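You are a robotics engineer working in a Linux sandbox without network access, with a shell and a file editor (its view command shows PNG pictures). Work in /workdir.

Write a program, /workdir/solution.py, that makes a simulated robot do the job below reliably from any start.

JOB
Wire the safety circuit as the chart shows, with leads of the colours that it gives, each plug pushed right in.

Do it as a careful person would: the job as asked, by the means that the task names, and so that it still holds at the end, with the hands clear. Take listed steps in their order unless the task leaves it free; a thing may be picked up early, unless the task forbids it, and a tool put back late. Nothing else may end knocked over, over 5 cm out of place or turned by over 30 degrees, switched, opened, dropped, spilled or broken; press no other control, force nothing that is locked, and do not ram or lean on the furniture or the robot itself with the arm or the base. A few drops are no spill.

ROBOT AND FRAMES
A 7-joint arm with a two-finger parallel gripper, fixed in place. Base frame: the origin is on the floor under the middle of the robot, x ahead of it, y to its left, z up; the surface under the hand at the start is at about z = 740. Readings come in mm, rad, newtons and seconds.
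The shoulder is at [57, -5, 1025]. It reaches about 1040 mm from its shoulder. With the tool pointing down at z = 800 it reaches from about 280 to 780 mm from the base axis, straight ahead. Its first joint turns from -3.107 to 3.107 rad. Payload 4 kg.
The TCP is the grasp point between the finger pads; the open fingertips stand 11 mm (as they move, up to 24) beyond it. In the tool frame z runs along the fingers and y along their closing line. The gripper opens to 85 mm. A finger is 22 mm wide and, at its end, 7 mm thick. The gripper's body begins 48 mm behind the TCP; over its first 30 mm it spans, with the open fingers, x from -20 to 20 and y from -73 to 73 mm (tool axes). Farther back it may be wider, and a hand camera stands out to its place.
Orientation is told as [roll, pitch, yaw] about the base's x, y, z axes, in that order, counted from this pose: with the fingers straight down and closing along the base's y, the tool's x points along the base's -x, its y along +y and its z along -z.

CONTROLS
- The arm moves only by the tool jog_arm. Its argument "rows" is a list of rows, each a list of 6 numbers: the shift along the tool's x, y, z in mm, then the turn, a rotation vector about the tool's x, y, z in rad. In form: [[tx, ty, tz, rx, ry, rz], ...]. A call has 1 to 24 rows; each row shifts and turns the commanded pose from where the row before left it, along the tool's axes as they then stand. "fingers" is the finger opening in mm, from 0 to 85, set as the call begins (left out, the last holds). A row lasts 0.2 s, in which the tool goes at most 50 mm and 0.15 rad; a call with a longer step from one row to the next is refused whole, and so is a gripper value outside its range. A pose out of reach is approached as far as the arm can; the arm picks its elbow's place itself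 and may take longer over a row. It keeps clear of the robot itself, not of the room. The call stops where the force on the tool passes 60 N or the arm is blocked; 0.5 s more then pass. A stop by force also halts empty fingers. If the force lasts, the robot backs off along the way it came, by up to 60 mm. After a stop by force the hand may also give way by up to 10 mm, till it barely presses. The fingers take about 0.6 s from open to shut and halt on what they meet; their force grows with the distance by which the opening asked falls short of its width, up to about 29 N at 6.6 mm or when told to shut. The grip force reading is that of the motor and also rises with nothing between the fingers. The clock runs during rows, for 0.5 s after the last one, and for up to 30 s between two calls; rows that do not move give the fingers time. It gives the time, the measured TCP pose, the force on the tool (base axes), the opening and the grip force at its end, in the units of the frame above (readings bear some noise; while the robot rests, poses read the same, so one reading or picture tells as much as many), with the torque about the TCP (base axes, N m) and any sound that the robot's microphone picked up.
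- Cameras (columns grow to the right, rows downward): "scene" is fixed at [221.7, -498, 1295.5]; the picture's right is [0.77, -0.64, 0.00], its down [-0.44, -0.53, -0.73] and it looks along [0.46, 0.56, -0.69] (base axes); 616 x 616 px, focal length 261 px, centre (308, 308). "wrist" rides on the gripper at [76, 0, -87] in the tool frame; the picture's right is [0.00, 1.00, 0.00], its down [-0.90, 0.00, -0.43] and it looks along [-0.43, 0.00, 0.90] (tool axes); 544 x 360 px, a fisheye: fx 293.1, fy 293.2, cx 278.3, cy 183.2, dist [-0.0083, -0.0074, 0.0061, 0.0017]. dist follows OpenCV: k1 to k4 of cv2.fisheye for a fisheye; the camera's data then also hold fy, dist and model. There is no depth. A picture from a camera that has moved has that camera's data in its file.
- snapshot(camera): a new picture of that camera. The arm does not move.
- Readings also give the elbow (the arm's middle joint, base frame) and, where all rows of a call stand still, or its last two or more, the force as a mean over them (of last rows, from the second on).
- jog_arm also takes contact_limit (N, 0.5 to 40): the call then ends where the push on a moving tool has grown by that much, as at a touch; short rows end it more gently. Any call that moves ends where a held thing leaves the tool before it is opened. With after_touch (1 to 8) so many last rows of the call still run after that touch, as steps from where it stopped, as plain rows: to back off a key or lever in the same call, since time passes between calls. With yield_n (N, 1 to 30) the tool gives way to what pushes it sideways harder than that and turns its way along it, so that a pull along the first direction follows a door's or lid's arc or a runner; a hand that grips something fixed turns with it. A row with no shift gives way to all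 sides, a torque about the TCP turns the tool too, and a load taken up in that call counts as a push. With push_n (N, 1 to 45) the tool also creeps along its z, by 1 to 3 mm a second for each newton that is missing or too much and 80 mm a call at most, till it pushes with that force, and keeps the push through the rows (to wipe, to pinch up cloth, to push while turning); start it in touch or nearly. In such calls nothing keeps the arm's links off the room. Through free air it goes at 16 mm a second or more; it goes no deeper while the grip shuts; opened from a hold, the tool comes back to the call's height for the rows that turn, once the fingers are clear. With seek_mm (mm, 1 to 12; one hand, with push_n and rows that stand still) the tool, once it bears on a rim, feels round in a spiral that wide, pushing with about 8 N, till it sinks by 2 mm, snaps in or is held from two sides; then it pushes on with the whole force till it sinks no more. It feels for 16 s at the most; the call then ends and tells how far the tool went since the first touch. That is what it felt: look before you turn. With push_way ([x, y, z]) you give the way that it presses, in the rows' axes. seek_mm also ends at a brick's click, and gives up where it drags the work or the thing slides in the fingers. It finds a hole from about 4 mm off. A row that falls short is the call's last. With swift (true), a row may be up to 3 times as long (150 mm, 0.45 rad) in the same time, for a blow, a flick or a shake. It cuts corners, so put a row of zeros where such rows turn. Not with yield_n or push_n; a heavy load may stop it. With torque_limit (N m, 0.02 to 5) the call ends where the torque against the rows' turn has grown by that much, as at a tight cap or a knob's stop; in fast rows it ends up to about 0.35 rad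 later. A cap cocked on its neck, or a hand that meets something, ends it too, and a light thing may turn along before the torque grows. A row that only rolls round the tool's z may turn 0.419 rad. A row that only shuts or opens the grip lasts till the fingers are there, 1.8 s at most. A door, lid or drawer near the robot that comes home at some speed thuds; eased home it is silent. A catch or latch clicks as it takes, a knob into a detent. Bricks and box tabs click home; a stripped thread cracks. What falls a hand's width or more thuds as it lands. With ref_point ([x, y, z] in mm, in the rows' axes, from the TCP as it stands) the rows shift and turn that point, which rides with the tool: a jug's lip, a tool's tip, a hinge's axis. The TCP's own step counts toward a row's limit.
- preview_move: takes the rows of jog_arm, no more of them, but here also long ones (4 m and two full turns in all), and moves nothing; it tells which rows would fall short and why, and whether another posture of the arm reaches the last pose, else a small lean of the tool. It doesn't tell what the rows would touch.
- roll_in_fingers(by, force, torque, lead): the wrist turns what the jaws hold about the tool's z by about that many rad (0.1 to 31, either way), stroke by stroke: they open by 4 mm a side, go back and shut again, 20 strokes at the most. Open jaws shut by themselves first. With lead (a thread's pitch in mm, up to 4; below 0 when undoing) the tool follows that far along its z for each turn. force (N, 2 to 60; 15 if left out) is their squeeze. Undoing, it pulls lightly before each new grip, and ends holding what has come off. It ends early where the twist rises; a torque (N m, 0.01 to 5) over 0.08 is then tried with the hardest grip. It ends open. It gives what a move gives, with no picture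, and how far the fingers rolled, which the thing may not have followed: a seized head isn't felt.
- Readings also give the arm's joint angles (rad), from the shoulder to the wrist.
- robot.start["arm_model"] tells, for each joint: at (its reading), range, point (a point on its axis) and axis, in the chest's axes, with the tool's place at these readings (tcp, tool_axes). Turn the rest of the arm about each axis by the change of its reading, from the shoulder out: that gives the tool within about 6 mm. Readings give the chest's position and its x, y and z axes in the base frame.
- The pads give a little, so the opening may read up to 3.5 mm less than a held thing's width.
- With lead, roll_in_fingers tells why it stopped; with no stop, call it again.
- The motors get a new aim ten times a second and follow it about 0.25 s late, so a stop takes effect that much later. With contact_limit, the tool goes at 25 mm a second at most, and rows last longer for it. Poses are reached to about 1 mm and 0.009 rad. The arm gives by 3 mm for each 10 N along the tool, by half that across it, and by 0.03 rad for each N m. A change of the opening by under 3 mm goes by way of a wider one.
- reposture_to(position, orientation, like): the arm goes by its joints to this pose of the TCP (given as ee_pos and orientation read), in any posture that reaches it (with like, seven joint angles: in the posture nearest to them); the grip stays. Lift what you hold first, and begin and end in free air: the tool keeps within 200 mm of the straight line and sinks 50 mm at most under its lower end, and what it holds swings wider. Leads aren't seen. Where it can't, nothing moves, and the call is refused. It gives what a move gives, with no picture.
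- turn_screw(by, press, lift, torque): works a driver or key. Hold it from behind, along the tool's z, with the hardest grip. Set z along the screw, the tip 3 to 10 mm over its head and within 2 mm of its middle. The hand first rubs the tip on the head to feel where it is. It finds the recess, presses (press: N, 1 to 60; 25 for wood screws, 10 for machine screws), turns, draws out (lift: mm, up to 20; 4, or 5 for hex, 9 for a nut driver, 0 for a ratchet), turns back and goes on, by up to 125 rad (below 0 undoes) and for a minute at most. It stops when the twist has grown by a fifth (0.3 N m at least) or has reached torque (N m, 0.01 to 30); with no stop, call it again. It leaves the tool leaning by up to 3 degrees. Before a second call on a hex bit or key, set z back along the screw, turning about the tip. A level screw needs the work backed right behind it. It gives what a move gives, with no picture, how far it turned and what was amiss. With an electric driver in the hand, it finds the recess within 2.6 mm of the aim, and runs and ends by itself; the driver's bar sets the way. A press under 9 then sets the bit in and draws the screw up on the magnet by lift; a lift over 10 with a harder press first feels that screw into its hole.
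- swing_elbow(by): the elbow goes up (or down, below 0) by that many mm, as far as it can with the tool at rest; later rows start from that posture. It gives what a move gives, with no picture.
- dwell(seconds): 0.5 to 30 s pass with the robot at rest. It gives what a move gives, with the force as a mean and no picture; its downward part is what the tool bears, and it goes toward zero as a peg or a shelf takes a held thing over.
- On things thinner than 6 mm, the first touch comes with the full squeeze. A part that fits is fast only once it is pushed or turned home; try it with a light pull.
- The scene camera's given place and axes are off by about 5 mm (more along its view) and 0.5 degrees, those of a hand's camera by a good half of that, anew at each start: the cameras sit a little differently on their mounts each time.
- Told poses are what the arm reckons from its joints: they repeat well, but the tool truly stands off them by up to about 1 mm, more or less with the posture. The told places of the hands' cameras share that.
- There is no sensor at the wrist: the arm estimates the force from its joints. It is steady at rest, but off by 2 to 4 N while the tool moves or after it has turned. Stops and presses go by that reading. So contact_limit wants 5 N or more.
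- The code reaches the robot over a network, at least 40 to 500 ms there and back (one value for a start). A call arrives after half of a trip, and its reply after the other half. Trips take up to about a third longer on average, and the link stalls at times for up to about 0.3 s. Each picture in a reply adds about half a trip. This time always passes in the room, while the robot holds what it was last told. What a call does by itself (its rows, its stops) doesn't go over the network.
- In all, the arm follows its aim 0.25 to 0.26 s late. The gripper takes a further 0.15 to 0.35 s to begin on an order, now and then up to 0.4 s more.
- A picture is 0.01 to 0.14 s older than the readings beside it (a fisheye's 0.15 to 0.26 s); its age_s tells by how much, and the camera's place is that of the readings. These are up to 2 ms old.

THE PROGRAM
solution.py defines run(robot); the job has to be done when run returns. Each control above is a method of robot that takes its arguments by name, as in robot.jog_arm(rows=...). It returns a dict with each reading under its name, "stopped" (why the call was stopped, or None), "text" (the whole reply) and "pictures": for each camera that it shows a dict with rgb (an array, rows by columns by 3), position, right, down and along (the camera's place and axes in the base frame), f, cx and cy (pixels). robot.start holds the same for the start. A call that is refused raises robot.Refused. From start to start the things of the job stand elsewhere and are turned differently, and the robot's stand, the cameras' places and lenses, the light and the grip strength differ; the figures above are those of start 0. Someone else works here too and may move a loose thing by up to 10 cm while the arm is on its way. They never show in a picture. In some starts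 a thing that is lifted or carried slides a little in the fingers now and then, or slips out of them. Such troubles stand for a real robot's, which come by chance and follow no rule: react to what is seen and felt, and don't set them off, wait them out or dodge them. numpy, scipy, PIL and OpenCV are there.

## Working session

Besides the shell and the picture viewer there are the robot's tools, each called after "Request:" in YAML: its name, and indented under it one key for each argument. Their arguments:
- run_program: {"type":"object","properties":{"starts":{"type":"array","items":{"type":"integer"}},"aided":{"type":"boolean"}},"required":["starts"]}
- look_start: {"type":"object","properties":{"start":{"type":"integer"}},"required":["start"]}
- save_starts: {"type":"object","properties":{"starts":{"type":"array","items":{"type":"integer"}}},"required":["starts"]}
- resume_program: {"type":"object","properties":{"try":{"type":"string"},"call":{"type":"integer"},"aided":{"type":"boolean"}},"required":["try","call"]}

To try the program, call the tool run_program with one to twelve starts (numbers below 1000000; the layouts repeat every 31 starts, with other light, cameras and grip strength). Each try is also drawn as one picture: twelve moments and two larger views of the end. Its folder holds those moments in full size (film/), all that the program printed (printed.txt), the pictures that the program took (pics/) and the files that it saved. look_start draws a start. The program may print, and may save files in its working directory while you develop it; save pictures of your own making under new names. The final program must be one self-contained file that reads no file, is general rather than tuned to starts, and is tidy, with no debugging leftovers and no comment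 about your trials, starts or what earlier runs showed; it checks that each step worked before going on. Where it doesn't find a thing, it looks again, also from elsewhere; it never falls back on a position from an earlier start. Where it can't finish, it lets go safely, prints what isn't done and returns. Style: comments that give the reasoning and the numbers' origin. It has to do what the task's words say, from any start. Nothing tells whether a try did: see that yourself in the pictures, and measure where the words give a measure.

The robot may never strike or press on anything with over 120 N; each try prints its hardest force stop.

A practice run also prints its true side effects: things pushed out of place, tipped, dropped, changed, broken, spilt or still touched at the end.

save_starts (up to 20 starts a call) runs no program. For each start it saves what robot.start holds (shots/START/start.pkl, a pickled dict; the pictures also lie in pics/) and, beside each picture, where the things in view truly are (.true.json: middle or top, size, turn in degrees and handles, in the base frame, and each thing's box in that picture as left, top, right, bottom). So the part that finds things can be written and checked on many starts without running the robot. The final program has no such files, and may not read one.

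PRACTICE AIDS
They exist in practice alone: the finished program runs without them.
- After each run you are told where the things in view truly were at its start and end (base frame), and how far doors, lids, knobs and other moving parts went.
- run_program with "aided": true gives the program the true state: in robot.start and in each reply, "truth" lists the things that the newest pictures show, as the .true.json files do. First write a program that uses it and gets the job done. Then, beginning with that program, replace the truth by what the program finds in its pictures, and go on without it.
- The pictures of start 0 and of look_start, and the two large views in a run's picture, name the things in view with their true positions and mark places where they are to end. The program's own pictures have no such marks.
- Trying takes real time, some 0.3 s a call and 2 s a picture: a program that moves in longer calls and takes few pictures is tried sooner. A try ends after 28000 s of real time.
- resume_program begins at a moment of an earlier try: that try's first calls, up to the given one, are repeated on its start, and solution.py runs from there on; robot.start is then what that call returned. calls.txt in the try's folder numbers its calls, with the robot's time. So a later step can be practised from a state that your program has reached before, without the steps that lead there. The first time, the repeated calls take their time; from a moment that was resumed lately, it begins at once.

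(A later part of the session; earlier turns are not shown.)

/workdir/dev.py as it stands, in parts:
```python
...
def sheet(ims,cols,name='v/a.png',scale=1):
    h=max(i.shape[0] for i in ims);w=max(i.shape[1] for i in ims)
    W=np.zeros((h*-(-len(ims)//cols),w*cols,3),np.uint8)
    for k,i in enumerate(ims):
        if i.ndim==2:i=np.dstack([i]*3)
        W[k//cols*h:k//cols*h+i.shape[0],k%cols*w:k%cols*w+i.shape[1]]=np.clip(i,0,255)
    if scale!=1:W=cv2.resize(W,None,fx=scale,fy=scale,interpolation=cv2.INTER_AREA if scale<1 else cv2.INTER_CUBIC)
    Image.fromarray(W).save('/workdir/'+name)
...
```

```bash
cd /workdir && cat src/p4_leads.py src/hook.py dev.py t1.py /tmp/t.py
```

```text
# ---------------------------------------------------------------- plugs and cables

@dataclass(eq=False)
class Plug:
    colour: str
    middle: np.ndarray          # of the barrel
    yaw: float                  # where the pin points
    climb: float = 0.0
    socket: int = None          # the one that it sits in
    support: float = 0.0        # the share of its outline that the pictures showed
    cable: np.ndarray = None    # points along its cable, from the boot on

    @property
    def axis(self):
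        return heading(self.yaw, self.climb)

    def at(self, along):
        return self.middle + np.multiply.outer(np.asarray(along) - BARREL_MIDDLE, self.axis)

    def distance(self, other):
        ends = [0, PIN_END]
        return np.linalg.norm(self.at(ends) - other.at(ends), axis=1).mean()


def outline(plug, eye):
    """The coloured body's outline seen from eye: points, outward normals and weights."""
    axis, sight = plug.axis, unit(eye - plug.middle)
    side = unit(np.cross(axis, sight))
    # Of each round edge, this half shows farther toward the pin than the edge's middle.
    bulge = np.cross(side, axis) * np.sign((plug.at(BARREL_END) - eye) @ axis)
    rear_bulge = np.cross(side, axis) * np.sign((plug.at(BARREL_START) - eye) @ axis)
    parts = []
    for way in (side, -side):
        parts += [(plug.at(s) + (3.1 + 0.16 * s) * way, way, 1) for s in (2, 4, 6)]
        parts += [(plug.at(s) + PLUG_RADIUS * way, way, 1) for s in (12, 14, *range(19, 42, 3))]
        for t in (5.5, 6.0):
            shoulder = plug.at(BARREL_START) + t * way - np.sqrt(PLUG_RADIUS ** 2 - t * t) * rear_bulge
            parts.append((shoulder, way - axis, 1.5))
        for t in (0.8, 2.4, 4.0):
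            rim = plug.at(BARREL_END) + t * way + np.sqrt(PLUG_RADIUS ** 2 - t * t) * bulge
            parts.append((rim, axis, 1.5))
    return [np.array(column) for column in zip(*parts)]


def find_edges(shot, plug, reach):
    """The edges within reach (mm) of a plug's outline: pixels, normals and how distinct they are."""
    points, outward, _ = outline(plug, shot.origin)
    pixels = shot.project(points)
    normals = unit(shot.project(points + 0.1 * outward) - pixels)
    reach = max(2.0, reach * shot.focal[0] / np.linalg.norm(plug.middle - shot.origin))
    offsets = np.arange(-reach - 3, reach + 3, 0.125)
    places = pixels[:, None] + offsets[:, None] * normals[:, None]
    own = sample(shot.cover[plug.colour], places)
    brightness = sample(shot.value, places, 1.0)
    inside = np.roll(own, 12, axis=1)
    fading = -ndimage.gaussian_filter1d(own, 6, order=1) * 8
    # Against something of the same colour, only the shading tells where the plug ends.
    shading = np.abs(ndimage.gaussian_filter1d(np.log(brightness + 10), 6, order=1)) * 8
    strength = (fading + shading * np.roll(own, -12, axis=1)) * (inside > 0.5)
    best = (strength * (1 - 0.5 * (offsets / reach) ** 2) * (np.abs(offsets) <= reach)).argmax(axis=1)
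    distinct = np.clip(strength[np.arange(len(best)), best] / 0.15 - 0.2, 0, 1)
    return pixels + offsets[best, None] * normals, normals, distinct * shot.shows(points)


def fit_plug(shots, guess, prior):
    """Lay a plug's outline on the edges in the shots. prior(plug) gives further misfits."""
    def posed(x):
        return Plug(guess.colour, x[:3].copy(), wrap(x[3]), x[4])

    def off_edges(plug):
        for shot, (pixels, normals, distinct) in zip(shots, edges):
            points, _, weights = outline(plug, shot.origin)
            yield np.sum((shot.project(points) - pixels) * normals, axis=1), distinct, weights

    def misfit(x):
        # Edges more than about half a pixel off count less and less: they are something else's.
        parts = [np.sign(off) * np.sqrt(np.log1p((off / 0.6) ** 2)) * distinct * weights
                 for off, distinct, weights in off_edges(posed(x))]
        return np.concatenate(parts + [prior(posed(x))])

    x = np.r_[guess.middle, guess.yaw, guess.climb]
    for reach in (3.5, 2.0, 1.2):
        edges = [find_edges(shot, posed(x), reach) for shot in shots]
        x = least_squares(misfit, x, x_scale=[1, 1, 1, 0.05, 0.05], max_nfev=12, ftol=1e-3).x
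    plug = posed(x)
    plug.support = min(np.mean(distinct * (np.abs(off) < 1.2)) for off, distinct, _ in off_edges(plug))
    return plug


def lying_on(table):
    """The prior for a loose plug: likely flat on the table, but maybe on top of something."""
    def prior(plug):
        above = plug.at([BARREL_START, BARREL_END])[:, 2] - table - PLUG_RADIUS
        return np.where(above < 0, 2 * above, 2 * np.sqrt(np.log1p(above ** 2)))
    return prior


def plug_likeness(shot, colour, middles, axes):
    """How well plugs at these places explain the colours in the shot (1 at best)."""
    own = shot.cover[colour]
    own_or_covered = np.maximum(own, 0.75 * np.minimum(shot.coloured, 1))
    sight = unit(middles - shot.origin)
    side = unit(np.cross(axes, sight))
    slant = np.abs(np.sum(axes * sight, axis=1))
    overhang = (PLUG_RADIUS * slant / np.sqrt(1.0001 - slant ** 2))[:, None]

    def mean(image, alongs, asides, shift=0.0):
        along, aside = np.array(list(itertools.product(alongs, asides)), float).T
        points = (middles[:, None] + (along - BARREL_MIDDLE + shift)[..., None] * axes[:, None]
                  + aside[:, None] * side[:, None])
        return sample(image, shot.project(points)).mean(axis=1)

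    barrel = mean(own_or_covered, range(12, 42, 4), (-4.3, 0, 4.3))
    boot = mean(own_or_covered, (-3, 1, 4, 7), (-1, 1))
    flanks = mean(own, range(13, 42, 7), (-9, 9))
    shoulders = mean(own, (1, 5), (-7, 7), -0.5 * overhang)
    ahead = mean(own, (46, 50), (-4, 0, 4), overhang)
    return 2.0 * barrel + 0.6 * boot - 0.5 * flanks - 0.3 * shoulders - 0.5 * ahead - 1.6


def behind_board(shot, board, points):
    """Whether the board stands at, or in the line of sight to, these points."""
    shares = np.linspace(0, 1, 5)[:, None, None]
    top = board.table + 2 * MODULE_HEIGHT
    along = shares * (top - points[:, 2:]) / (shot.origin[2] - points[:, 2:])
    inward, left, height = np.moveaxis(board.local(points + along * (shot.origin - points)), -1, 0)
    front = np.where(height > MODULE_HEIGHT + 5, 35, -2)
    return np.any((inward > front) & (np.abs(left) < 316), axis=0)


def find_plugs(shot, board, colour, seated):
    """The loose plugs of a colour in a shot, the most convincing first."""
    own = shot.cover[colour]
    rows, columns = np.nonzero(cv2.blur(own, (3, 3)) > 0.6)
    pixels = np.c_[columns, rows]
    pixels = pixels[shot.rays(pixels)[:, 2] < -0.6]
    spots = np.unique(np.round(shot.on_level(pixels, board.table + PLUG_RADIUS) / 2) * 2, axis=0)
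    spots[:, 2] = board.table + PLUG_RADIUS
    spots = spots[~behind_board(shot, board, spots)]
    for plug in seated:
        image = shot.on_level(shot.project(plug.at(range(0, 50, 3))), board.table + PLUG_RADIUS)
        spots = spots[cKDTree(image).query(spots)[0] > 9]
    # A barrel is wider than a cable and narrower than a bin.
    ring = np.array([heading(angle) for angle in np.linspace(0, 2 * np.pi, 36, endpoint=False)])
    inner = sample(np.minimum(shot.coloured, 1), shot.project(spots[:, None] + 4.3 * ring[::3]))
    outer = sample(own, shot.project(spots[:, None] + 22 * ring[::2]))
    spots = spots[(inner.mean(axis=1) > 0.8) & (outer.mean(axis=1) < 0.6)]
    middles, axes = np.repeat(spots, len(ring), axis=0), np.tile(ring, (len(spots), 1))
    likeness = plug_likeness(shot, colour, middles, axes)
    plugs = []
    for _ in range(12):
        if likeness.max(initial=0) < 0.3:
            break
        best = likeness.argmax()
        guess = Plug(colour, middles[best], np.arctan2(axes[best, 1], axes[best, 0]))
        plug = fit_plug([shot], guess, lying_on(board.table))
        spent = (np.linalg.norm(middles - guess.middle, axis=1) < 8) & (axes @ guess.axis > 0.8)
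        if plug.support + likeness[best] > 0.95:
            plugs.append((plug.support + likeness[best], plug))
            body = cKDTree(plug.at(range(4, 41, 2)))
            for along in (-12, 0, 12):
                spent |= body.query(middles + along * axes)[0] < 9
        likeness[spent] = 0
    return [plug for _, plug in sorted(plugs, key=lambda scored: -scored[0])]


def trace_cable(shot, table, start, ends):
    """Follow the cable from a plug, by a beam search over smooth curves on its colour.

    Returns the cheapest curve as (cost, points) for each plug in ends that one of the right length
    reaches, and the cheapest first half of a cable.
    """
    step, beam = 5.0, 1200
    turns = np.radians([-40, -26, -15, -8, -3, 0, 3, 8, 15, 26, 40])
    own = cv2.GaussianBlur(shot.cover[start.colour], (0, 0), 0.7)
    # Under another cable, behind the fingers or outside the picture, it may or may not be there.
    unknown = 0.55
    maybe = np.maximum(np.minimum(cv2.GaussianBlur(shot.coloured, (0, 0), 0.7), 1), shot.hidden)
    toll = (1 - np.maximum(own, unknown * maybe)) ** 2
    for plug in (start, *ends):
        if plug.socket is None:
            first, last = np.round(shot.project(plug.at([15, 38]))).astype(int).tolist()
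            width = 2 * PLUG_RADIUS * shot.focal[0] / np.linalg.norm(plug.middle - shot.origin)
            cv2.line(toll, first, last, (1 - unknown) ** 2, max(1, int(width)))

    def height(travelled):
        """From a raised plug the cable sinks to the table within about 130 mm."""
        floor = table + CABLE_RADIUS + 1
        return floor + (start.at(0)[2] - floor) * (1 + np.cos(min(travelled / 130, 1) * np.pi)) / 2

    def curve(index):
        points = []
        for places, parents in reversed(history):
            points.append(places[index])
            index = parents[index]
        return np.array(points[::-1])

    places, headings, costs = start.at([0]), np.array([start.yaw + np.pi]), np.zeros(1)
    history, arrivals, first_half = [(places, [0])], {}, None
    for travelled in np.arange(step, CABLE_LENGTH + 45, step):
        parents = np.repeat(np.arange(len(costs)), len(turns))
        headings = (headings[:, None] + turns).ravel()
        places = places[parents] + step * np.c_[np.cos(headings), np.sin(headings), 0 * headings]
        places[:, 2] = height(travelled)
        costs = ((costs[:, None] + 3 * turns ** 2).ravel()
                 + 3 * sample(toll, shot.project(places), (1 - unknown) ** 2))
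        order = np.argsort(costs)[:5 * beam]
        cells = np.c_[places[order, :2] / 1.5, wrap(headings[order]) / 0.12].round() @ [1e6, 1e2, 1]
        keep = order[np.sort(np.unique(cells, return_index=True)[1])[:beam]]
        places, headings, costs = places[keep], headings[keep], costs[keep]
        history.append((places, parents[keep]))
        if first_half is None and travelled > CABLE_LENGTH / 2:
            first_half = curve(0)
        for end in ends if travelled > CABLE_LENGTH - 45 else ():
            boot = shot.on_level(shot.project(end.at(0)), height(travelled))
            miss = np.linalg.norm(places - boot, axis=1)
            total = (costs + (miss / 4) ** 2 + 2 * wrap(headings - end.yaw) ** 2
                     + ((travelled - CABLE_LENGTH) / 12) ** 2 + 1e3 * (miss > 8))
            if total.min() < arrivals.get(end, [1e3])[0]:
                arrivals[end] = total.min(), curve(total.argmin())
    return arrivals, first_half




# ===== development hook
import pickle as _pk, time as _tm
_log = open('log.txt', 'w'); _rec = open('rec.pkl', 'wb'); _now = [0, 0]
def dbg(*a):
    _log.write('[%d %.0f] ' % tuple(_now) + ' '.join(str(np.round(x, 2).tolist()) if isinstance(x, (np.ndarray, float, np.floating)) else str(x) for x in a) + '\n'); _log.flush()
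class _Spy:
    def __init__(s, r):
        s._r = r; s.start = r.start; s.Refused = r.Refused
        _pk.dump(('start', {}, dict(r.start)), _rec)
    def __getattr__(s, n):
        def f(**k):
            try: r = getattr(s._r, n)(**k)
            except s.Refused as e:
                dbg('REFUSED', n, e); _now[0] += 1; _pk.dump((n, k, {'refused': str(e)}), _rec); raise
            _now[0] += 1; _now[1] = r.get('time', _now[1])
            _pk.dump((n, k, dict(r)), _rec); _rec.flush()
            if 'ee_pos' in r:
                dbg('  .', n[:3], len(k.get('rows', [])), {a: b for a, b in k.items() if a not in ('rows', 'like')} or '', r['ee_pos'], r['orientation'], 'F', r['ft_force'], 'g', r['finger_gap'], 'j7', r['joint angles'][6], r.get('heard') or '', r['stopped'] or '')
            return r
        return f
_run = run
def run(robot):
    t = _tm.time(); c = _tm.process_time()
    _run(_Spy(robot))
    dbg('END real', _tm.time() - t, 'cpu', _tm.process_time() - c)
import glob,pickle,sys,json
from PIL import Image
for f in sorted(glob.glob('/workdir/src/p*.py')): exec(compile(open(f).read(),f,'exec'))
def dbg(*a): print(*[np.round(x,2).tolist() if isinstance(x,(np.ndarray,float,np.floating)) else x for x in a])
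def rec(run):
    out=[];f=open(f'/workdir/runs/{run}/rec.pkl','rb')
    while True:
        try: out.append(pickle.load(f))
        except EOFError: return out
def shots_of(run,err=np.zeros(6),only=None):
    out={};M=[]
    for i,(n,k,r) in enumerate(rec(run)):
        if 'ee_pos' in r: last=r
        if n=='snapshot' and k['camera']=='wrist':
            d=r['pictures']['wrist'];ro,pi,ya=last['orientation'];M.append(np.array([d['right'],d['down'],d['along']])@tool_axes(ya,-pi,ro))
            if only is not None and i not in only: continue
            s=Shot(d,last['finger_gap'],err);u,_,vt=np.linalg.svd(np.sum(M,0));s.tool=np.array(last['ee_pos']),s.told_axes.T@u@vt;s.truth=r.get('truth');out[i]=s
    return out
def sheet(ims,cols,name='v/a.png',scale=1):
    h=max(i.shape[0] for i in ims);w=max(i.shape[1] for i in ims)
    W=np.zeros((h*-(-len(ims)//cols),w*cols,3),np.uint8)
    for k,i in enumerate(ims):
        if i.ndim==2:i=np.dstack([i]*3)
        W[k//cols*h:k//cols*h+i.shape[0],k%cols*w:k%cols*w+i.shape[1]]=np.clip(i,0,255)
    if scale!=1:W=cv2.resize(W,None,fx=scale,fy=scale,interpolation=cv2.INTER_AREA if scale<1 else cv2.INTER_CUBIC)
    Image.fromarray(W).save('/workdir/'+name)
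BGR={'red':(255,255,0),'yellow':(255,0,255),'blue':(0,255,255),'green':(255,128,0)}
def draw(s,plugs=(),curves=(),k=2):
    im=cv2.resize(s.rgb,None,fx=k,fy=k,interpolation=cv2.INTER_CUBIC).clip(0,255).astype(np.uint8)
    px=lambda P:np.round((s.project(P)+.5)*k-.5).astype(np.int32)
    for p in plugs:
        for q in px(outline(p,s.origin)[0]): cv2.circle(im,tuple(q.tolist()),1 if k>2 else 0,BGR[p.colour],-1)
        cv2.circle(im,tuple(px(p.at(PIN_END)).tolist()),2,BGR[p.colour],-1)
    for i,c in enumerate(curves): cv2.polylines(im,[px(c)],False,[(255,255,255),(0,0,0)][i%2],1)
    return im
from dev import *
import time
cal=pickle.load(open('cal.pkl','rb'));L=[]
for n,ks in ((1,(7,9)),(3,(7,9)),(9,(8,9))):
    o,y,e=cal[n];b=Board(o,y);S=list(shots_of(f'006_start{n}',e).values())
    for k in ks:
        s=S[k];P=[];C=[]
        for col in COLOURS:
            t=time.time();ps=find_plugs(s,b,col,[]);t1=time.time();P+=ps;txt=''
            if len(ps)>=3:
              for i,p in enumerate(ps):
                a,h=trace_cable(s,b.table,p,[q for q in ps if q is not p])
                txt+=f' {i}:'+','.join('%d=%.0f/%d'%(ps.index(q),v[0],5*len(v[1])-5) for q,v in a.items())
                if a:
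                    q=min(a,key=lambda q:a[q][0])
                    if ps.index(q)>i:C.append(a[q][1])
            err=[]
            for p in ps:
                T=[x for x in s.truth if x['name']==col+' plug']
                if T:
                    d=min((p.at(29.5)-x['centre'] for x in T),key=np.linalg.norm)
                    if np.linalg.norm(d)<15:err.append(d)
            if ps: dbg(n,k,col,np.array([p.support for p in ps]),txt,np.abs(err).max(0) if err else '',t1-t,time.time()-t1)
        L.append(draw(s,P,C,k=2)[:560])
sheet(L,2,scale=.85)
def run(robot):
    arm = Arm(robot)
    arm.move(np.array([540., 40, 1080]), tool_axes(), wait=1, fingers=OPEN)
    shots = [arm.look()]
    board = find_board(shots[0], 740.)
    dbg('rough', board.origin, board.yaw)
    def view(p, yaw, lean):
        for d in np.arange(0, 1.5, .05):
            R = tool_axes(board.yaw + yaw - arm.side * d, lean)
            if arm.swing(p, R, arm.side) < 1.0: break
        dbg('view', p, yaw - arm.side * d, arm.swing(p, R, arm.side))
        arm.move(p, R, wait=1); shots.append(arm.look()); return shots[-1]
    ch = view(board.point(10, 0, 300), 0, 0.7)
    s = arm.side
    view(board.point(-20, -170 * s, 120), -0.5 * s, 0.25)
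    view(board.point(-20, 0, 110), 0, 0.5)
    view(board.point(-25, 0, 110), 0.3 * s, 0.05)
    view(board.point(-25, 0, 110), -0.7 * s, 0.05)
    view(board.point(-20, 190 * s, 120), 0.3 * s, 0.25)
    board, arm.mount_error = calibrate(shots, board)
    dbg('board', board.origin, np.degrees(board.yaw), arm.mount_error[:3], np.degrees(arm.mount_error[3:]))
    dbg('chart', read_chart(ch, board.table))
    for left in (300, 100, -100, -300):
        view(board.point(-180, left * s, 230), 0, -0.15)
```

View /workdir/start0/pics/000_scene.png

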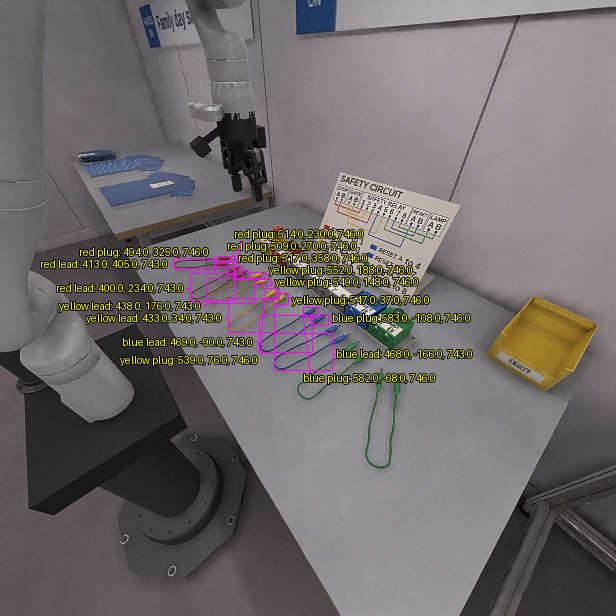

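```bash
cd /workdir && time python t1.py && ls runs/005_start0 runs/005_start0/pics | head -60; cat runs/005_start0/calls.txt | cut -c1-220 | head -80
```

```text
1 7 red [1.0, 1.0, 1.0, 0.8600000143051147]  0:2=8/335 1:3=8/330 2:0=8/335 3:1=9/330 [1.2, 1.75, 0.1] 0.25 0.64
1 7 yellow [1.0, 1.0, 1.0, 0.8299999833106995]  0:3=16/330,2=27/330 1:3=15/330 2:0=25/335,1=24/340 3:0=16/330,1=15/330 [5.0, 2.35, 0.1] 0.3 0.67
1 7 blue [1.0, 0.9700000286102295]  [1.89, 0.82, 0.04] 0.14 0.0
1 9 red [1.0, 1.0, 0.5299999713897705]  0: 1: 2: [1.59, 10.46, 0.05] 0.25 0.47
1 9 yellow [1.0, 1.0, 1.0]  0:2=16/335 1:2=15/330 2:1=15/330,0=16/335 [0.71, 2.09, 0.02] 0.22 0.48
1 9 blue [1.0, 1.0, 1.0, 1.0]  0:1=16/305,3=10/340,2=26/370 1:0=16/300,3=15/305,2=11/340 2:0=25/370,1=11/340 3:1=15/305,0=10/340 [1.26, 1.65, 0.08] 0.26 0.72
1 9 green [1.0, 1.0, 0.9200000166893005]  0:1=66/345 1:0=65/345 2:  0.24 0.49
3 7 yellow [1.0, 1.0]  [0.67, 2.73, 0.06] 0.13 0.0
3 7 blue [1.0, 1.0, 1.0, 1.0]  0:1=13/340 1:0=13/340 2:3=27/340 3:2=27/345 [0.77, 2.1, 0.13] 0.25 0.67
3 7 green [1.0, 1.0, 1.0, 1.0]  0:3=25/290,2=11/340,1=24/365 1:2=23/290,3=13/340,0=24/365 2:1=23/290,3=11/315,0=11/345 3:0=24/290,2=12/315,1=13/340  0.23 0.69
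3 9 red [1.0, 1.0, 1.0]  0:1=10/330 1:0=10/330 2: [6.59, 1.31, 0.17] 0.23 0.47
3 9 yellow [1.0, 1.0, 1.0, 1.0]  0:1=9/335 1:0=9/335 2:3=10/335 3:2=10/335 [0.88, 1.3, 0.06] 0.27 0.64
3 9 blue [1.0, 1.0, 1.0, 1.0]  0:1=22/340 1:0=22/340 2:3=53/340 3:2=53/340 [1.39, 1.51, 0.1] 0.23 0.66
3 9 green [1.0, 1.0]   0.14 0.0
9 8 red [1.0, 1.0]  [1.11, 0.54, 0.37] 0.14 0.0
9 8 yellow [1.0, 1.0, 1.0, 0.6399999856948853]  0:1=10/335 1:0=9/335,2=24/370 2:1=24/370 3: [7.33, 1.25, 0.58] 0.3 0.64
9 8 blue [1.0, 1.0, 1.0, 1.0]  0:1=6/345,2=15/365,3=18/370 1:3=6/320,0=6/345 2:3=6/340,0=15/365 3:1=5/320,2=6/345,0=19/370 [1.11, 0.85, 0.32] 0.23 0.65
9 8 green [1.0, 1.0, 1.0]  0: 1:2=32/340 2:1=32/340  0.17 0.48
9 9 red [1.0, 1.0, 1.0, 0.8899999856948853]  0:1=5/335 1:0=5/335 2:3=4/335 3:2=4/335 [1.46, 1.01, 0.36] 0.28 0.76
9 9 yellow [1.0, 1.0, 1.0, 1.0]  0:3=14/295,1=3/335 1:0=3/335 2:3=3/335 3:0=14/295,2=3/335 [1.03, 0.52, 0.59] 0.26 0.71
9 9 blue [1.0, 1.0, 1.0, 1.0]  0:1=8/345,2=22/370,3=20/370 1:2=10/315,0=8/345 2:1=10/315,3=10/340,0=21/370 3:2=10/340,0=19/370 [0.79, 0.78, 0.35] 0.25 0.7
9 9 green [1.0, 1.0]   0.13 0.0
runs/005_start0:
c0.pkl
c1.pkl
c2.pkl
c3.pkl
c4.pkl
c5.pkl
c6.pkl
c7.pkl
c8.pkl
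calls.txt
film
film.png
log.txt
pics
printed.txt
solution.py

runs/005_start0/pics:
000_scene.json
000_scene.png
000_wrist.json
000_wrist.png
004_wrist.json
004_wrist.png
008_wrist.json
008_wrist.png
015_wrist.json
015_wrist.png
049_wrist.json
049_wrist.png
067_wrist.json
067_wrist.png
070_wrist.json
070_wrist.png
072_wrist.json
072_wrist.png
075_wrist.json
075_wrist.png
077_wrist.json
077_wrist.png
1 2.0 s jog_arm
2 3.5 s jog_arm
3 4.9 s jog_arm
4 5.1 s snapshot
5 6.2 s jog_arm
6 8.5 s jog_arm
7 8.7 s snapshot
8 10.0 s jog_arm
9 11.2 s jog_arm
10 12.5 s jog_arm
11 13.8 s jog_arm
12 15.1 s jog_arm
13 15.2 s snapshot
14 16.6 s jog_arm
15 17.4 s jog_arm
16 19.1 s jog_arm
17 20.4 s jog_arm
18 21.6 s jog_arm
19 22.9 s jog_arm
20 23.8 s jog_arm
21 25.4 s jog_arm
22 26.7 s jog_arm
23 28.0 s jog_arm
24 29.2 s jog_arm
25 30.1 s jog_arm
26 31.8 s jog_arm
27 33.0 s jog_arm
28 34.3 s jog_arm
29 35.5 s jog_arm
30 36.4 s jog_arm
31 38.1 s jog_arm
32 39.4 s jog_arm
33 40.6 s jog_arm
34 41.9 s jog_arm
35 42.8 s jog_arm
36 44.4 s jog_arm
37 45.7 s jog_arm
38 46.9 s jog_arm
39 48.2 s jog_arm
40 49.1 s jog_arm
41 49.2 s snapshot
42 51.0 s jog_arm
43 52.3 s jog_arm
44 53.5 s jog_arm
45 54.8 s jog_arm
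46 56.1 s jog_arm
47 57.3 s jog_arm
48 58.6 s jog_arm
49 59.9 s jog_arm
50 61.1 s jog_arm
51 62.4 s jog_arm
52 63.7 s jog_arm
53 65.0 s jog_arm
54 66.2 s jog_arm
55 66.4 s snapshot
56 67.7 s jog_arm
57 69.2 s jog_arm
58 69.3 s snapshot
59 70.5 s jog_arm
60 70.7 s snapshot
61 72.5 s jog_arm
62 72.7 s snapshot
63 74.2 s jog_arm
64 74.4 s snapshot
real	0m19.182s
user	0m18.592s
sys	0m0.435s
```

View /workdir/v/a.png

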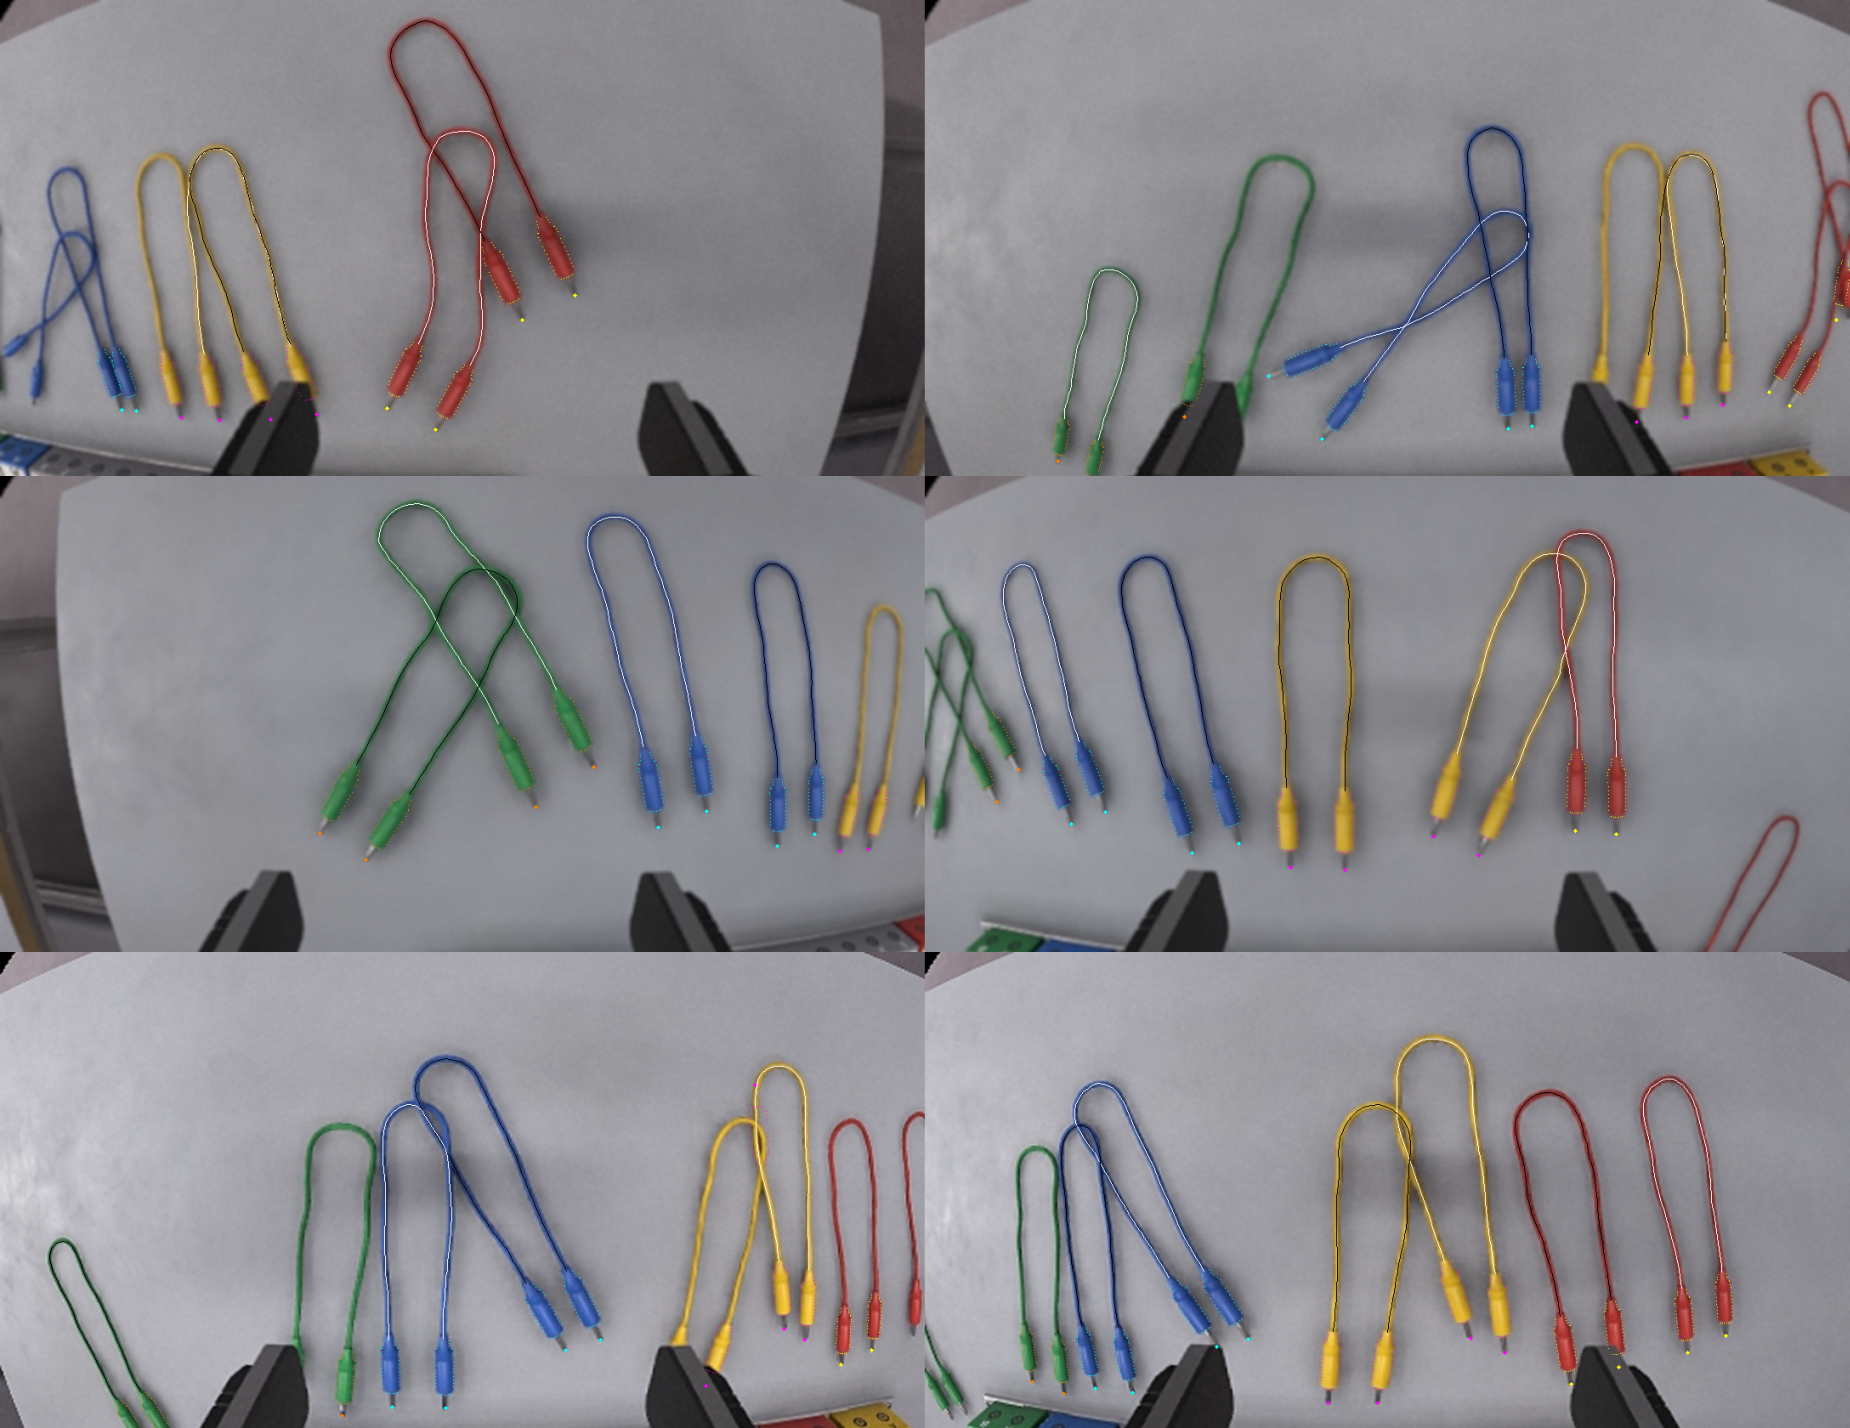

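```bash
cd /workdir && cat > /tmp/a.py <<'E'
from dev import *
L=[np.array(Image.open(f).convert('RGB')) for f in sorted(glob.glob('runs/005_start0/pics/*wrist.png'))[1:]]
sheet(L,3,'v/b.png')
E
PYTHONPATH=. python /tmp/a.py; cat runs/005_start0/solution.py | tail -60; cut -c1-200 runs/005_start0/log.txt | tail -32
```

```text
    _f.write(' '.join(map(str,a))+'\n'); _f.flush()
R0=np.diag([-1.,1,-1])
def rot(roll=0,pitch=0,yaw=0): return Rot.from_euler('xyz',[roll,pitch,yaw]).as_matrix()@R0
class Arm:
    def __init__(s,robot):
        s.r=robot; s.last=robot.start; s.sync(); s.n=0
    def sync(s):
        s.p=np.array(s.last['ee_pos'],float); s.R=rot(*s.last['orientation'])
    def go(s,p,R=None,step=45,turn=0.14,still=0,**kw):
        p=np.array(p,float); R=s.R if R is None else R
        rv=Rot.from_matrix(s.R.T@R).as_rotvec()
        n=max(1,int(np.ceil(max(np.linalg.norm(p-s.p)/step,np.linalg.norm(rv)/turn))))
        rows=[];Rc=s.R
        for i in range(n):
            rows.append([*map(float,Rc.T@(p-s.p)/n),*map(float,rv/n)]); Rc=Rc@Rot.from_rotvec(rv/n).as_matrix()
        rows+=[[0.]*6]*still
        for i in range(0,len(rows),24):
            t=time.time()
            s.last=s.r.jog_arm(rows=rows[i:i+24],**kw)
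            l=s.last
            print('go',np.round(p,1),kw,'->',l['ee_pos'],l['orientation'],'F',l['ft_force'],l['moment'],'gap',l['finger_gap'],l['gripper_force'],'t',l['time'],l['stopped'],[x for x in l['text'].split('\n') if ':' not in x or 'sound' in x or 'heard' in x])
            if l['stopped']: s.sync(); return l
        s.p=p;s.R=R
        return s.last
    def snap(s,name,cam='wrist'):
        t=time.time()
        r=dict(s.r.snapshot(camera=cam)); r['last']=s.last; pickle.dump(r,open(f'{name}.pkl','wb')); print('snap',name,'real %.1f'%(time.time()-t)); return r
def run(robot):
    a=Arm(robot); T=-0.2
    def tr(r): print([(t['centre'],t['yaw']+90,t['tilt']) for t in r['truth'] if t['name']=='yellow plug'][2:])
    yaw=np.radians(11);d=np.array([np.cos(yaw),np.sin(yaw),0])
    # the pad point that meets the plug's axis
    off=lambda R:R@np.array([0,0,20.5])
    R=rot(0,T,yaw);G=np.array([547,37,746.5])-4.5*d
    a.go(G-off(R)+[0,0,30],R,fingers=26)
    a.go(G-off(R),R,step=10,still=1)
    a.go(a.p,fingers=0,still=1); tr(a.snap('c0'))
    a.go(a.p+[0,0,28],step=15)
    R=rot(0,T,0);S=np.array([644.1,-14.7,774.6])
    at=lambda dx,dy,dz:S+[dx-34,dy,dz]-off(R)
    a.go(at(-6,0,0),R,step=15,still=2); tr(a.snap('c1'))
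    a.go(at(-3,0,10),still=2)
    for dx in (-1,1,3,5): a.go(at(dx,0,10),still=2)
    tr(a.snap('c2'))
    for dy,dz in ((3,0),(2,0),(-2,0),(0,2),(0,-2)):
        print('OFFSET',dy,dz)
        a.go(a.p*[0,1,1]+at(-4,0,0)*[1,0,0],step=3)
        a.go(at(-4,dy,dz))
        for dx in (1,3,5): a.go(at(dx,dy,dz),step=2,still=2)
    a.go(a.p*[0,1,1]+at(-4,0,0)*[1,0,0],step=3)
    a.go(at(-4,0,0));tr(a.snap('c3'))
    for dx in range(1,26,2):
        r=a.go(at(dx,0,0),step=2,still=2)
        if r['ft_force'][0]<-35: break
    tr(a.snap('c4'))
    a.go(np.array(r['ee_pos']),still=2)
    a.go(a.p,fingers=22,still=1);tr(a.snap('c5'))
    a.go(a.p+[0,0,40],still=1);tr(a.snap('c6'))
    a.go([650,0,860],rot(),fingers=85,still=1);tr(a.snap('c7'))
    a.go([560,0,900],rot(),fingers=85,still=1);tr(a.snap('c8'))
go [602.  -14.7 792.7] {} -> [603.2, -15.1, 794.2] [0.0, -0.199, 0.0] F [0.7, 0.0, -1.0] [0.13, 0.11, 0.0] gap 12.5 29.2 t 48.2 None []
go [602.  -14.7 794.7] {} -> [602.9, -14.7, 796.0] [0.0, -0.199, 0.0] F [0.7, 0.4, -1.2] [0.0, 0.05, -0.05] gap 12.5 28.5 t 49.1 None []
snap c3 real 1.7
[([544.0, 83.0, 746.0], 40.0, 90), ([612.0, -15.0, 775.0], 0.0, 91)]
go [607.  -14.7 794.7] {} -> [606.9, -15.3, 795.5] [-0.002, -0.197, -0.002] F [-2.4, -0.4, -0.7] [-0.19, 0.03, -0.03] gap 12.5 28.8 t 51.0 None []
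go [609.  -14.7 794.7] {} -> [609.4, -16.5, 794.8] [-0.003, -0.195, -0.003] F [-2.5, -1.5, -1.6] [-0.2, 0.11, -0.02] gap 12.5 28.4 t 52.3 None []
go [611.  -14.7 794.7] {} -> [610.7, -16.4, 795.1] [-0.003, -0.194, -0.002] F [-2.7, -0.9, -1.9] [-0.21, 0.15, -0.02] gap 12.5 28.6 t 53.5 None []
go [613.  -14.7 794.7] {} -> [611.4, -16.5, 795.2] [-0.003, -0.194, -0.003] F [-4.1, -1.1, -1.4] [-0.39, 0.1, -0.04] gap 12.5 28.8 t 54.8 None []
go [615.  -14.7 794.7] {} -> [615.2, -16.7, 794.9] [-0.003, -0.195, -0.003] F [-3.1, -1.3, -1.5] [-0.42, 0.09, -0.07] gap 12.5 29.1 t 56.1 None []
go [617.  -14.7 794.7] {} -> [616.0, -16.4, 794.9] [-0.003, -0.192, -0.003] F [-5.3, -1.4, -0.7] [-0.35, 0.12, -0.1] gap 12.5 28.6 t 57.3 None []
go [619.  -14.7 794.7] {} -> [616.5, -16.5, 795.0] [-0.003, -0.191, -0.002] F [-6.8, -0.8, 0.1] [-0.33, 0.11, -0.15] gap 12.5 28.7 t 58.6 None []
go [621.  -14.7 794.7] {} -> [617.3, -16.4, 795.1] [-0.003, -0.191, -0.002] F [-9.9, -0.7, 2.2] [-0.33, 0.04, -0.08] gap 12.5 29.0 t 59.9 None []
go [623.  -14.7 794.7] {} -> [620.4, -16.4, 794.9] [-0.003, -0.192, -0.002] F [-8.2, -0.9, 1.1] [-0.37, 0.07, -0.09] gap 12.5 28.9 t 61.1 None []
go [625.  -14.7 794.7] {} -> [622.2, -16.4, 795.3] [-0.003, -0.191, -0.002] F [-10.0, -0.8, 1.2] [-0.38, 0.07, -0.12] gap 12.5 28.5 t 62.4 None ['heard: snap']
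go [627.  -14.7 794.7] {} -> [622.3, -16.4, 795.4] [-0.005, -0.187, -0.001] F [-14.6, -0.6, 2.7] [-0.32, 0.09, -0.15] gap 12.5 28.7 t 63.7 None []
go [629.  -14.7 794.7] {} -> [622.4, -16.4, 795.5] [-0.005, -0.183, -0.002] F [-17.1, -1.0, 3.6] [-0.24, 0.16, -0.22] gap 12.5 28.6 t 65.0 None []
go [631.  -14.7 794.7] {} -> [622.5, -16.4, 795.5] [-0.003, -0.18, -0.002] F [-20.6, -0.6, 5.4] [-0.27, 0.18, -0.11] gap 12.5 29.1 t 66.2 None []
snap c4 real 1.7
[([546.0, 85.0, 746.0], 43.0, 90), ([631.0, -17.0, 774.0], 0.0, 90)]
go [622.5 -16.4 795.5] {} -> [622.2, -16.5, 795.1] [-0.002, -0.192, -0.002] F [-3.8, 0.7, -2.0] [-0.32, 0.17, -0.03] gap 12.1 29.3 t 67.7 None []
go [622.5 -16.4 795.5] {'fingers': 22} -> [623.3, -16.5, 796.1] [0.0, -0.204, -0.002] F [0.7, 1.5, 0.1] [-0.29, 0.18, 0.02] gap 21.8 0.1 t 69.2 None []
snap c5 real 1.4
[([546.0, 85.0, 746.0], 43.0, 90), ([630.0, -17.0, 774.0], 0.0, 91)]
go [622.5 -16.4 835.5] {} -> [623.6, -16.5, 836.4] [-0.002, -0.204, 0.0] F [0.5, 1.7, -0.2] [-0.29, 0.08, -0.17] gap 21.8 0.1 t 70.5 None []
snap c6 real 1.4
[([546.0, 85.0, 746.0], 43.0, 90), ([630.0, -17.0, 774.0], 0.0, 91)]
go [650.   0. 860.] {'fingers': 85} -> [650.7, -0.4, 861.0] [0.0, -0.005, -0.003] F [-0.6, -0.7, -1.0] [0.02, -0.08, 0.12] gap 85.0 0.1 t 72.5 None []
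snap c7 real 1.6
[([546.0, 85.0, 746.0], 43.0, 90), ([630.0, -17.0, 774.0], 0.0, 91)]
go [560.   0. 900.] {'fingers': 85} -> [560.6, -0.6, 900.3] [0.0, -0.007, -0.003] F [0.5, 1.7, -0.8] [-0.28, 0.17, -0.07] gap 85.0 0.1 t 74.2 None []
snap c8 real 1.4
[([546.0, 85.0, 746.0], 43.0, 90), ([630.0, -17.0, 774.0], 0.0, 91)]Traceback (most recent call last):
  File "/tmp/a.py", line 1, in <module>
    from dev import *
  File "/workdir/dev.py", line 3, in <module>
    for f in sorted(glob.glob('/workdir/src/p*.py')): exec(compile(open(f).read(),f,'exec'))
                                                      ~~~~^^^^^^^^^^^^^^^^^^^^^^^^^^^^^^^^^^
  File "/workdir/src/p1_base.py", line 8, in <module>
    import cv2
ModuleNotFoundError: No module named 'cv2'
```

View /workdir/v/b.png

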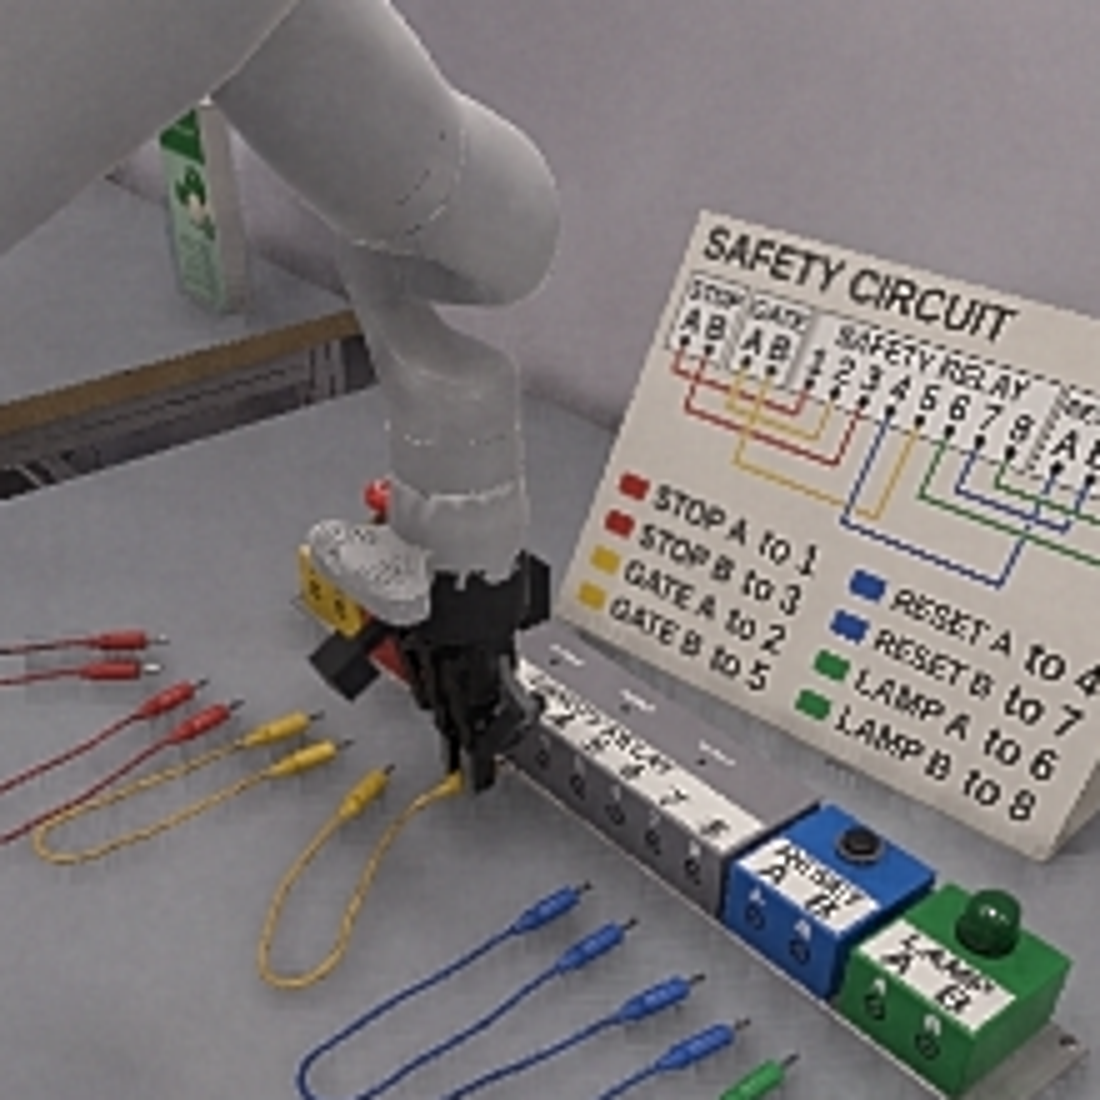

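```bash
cd /workdir && python - < /tmp/a.py
```

```text
(no output)
```

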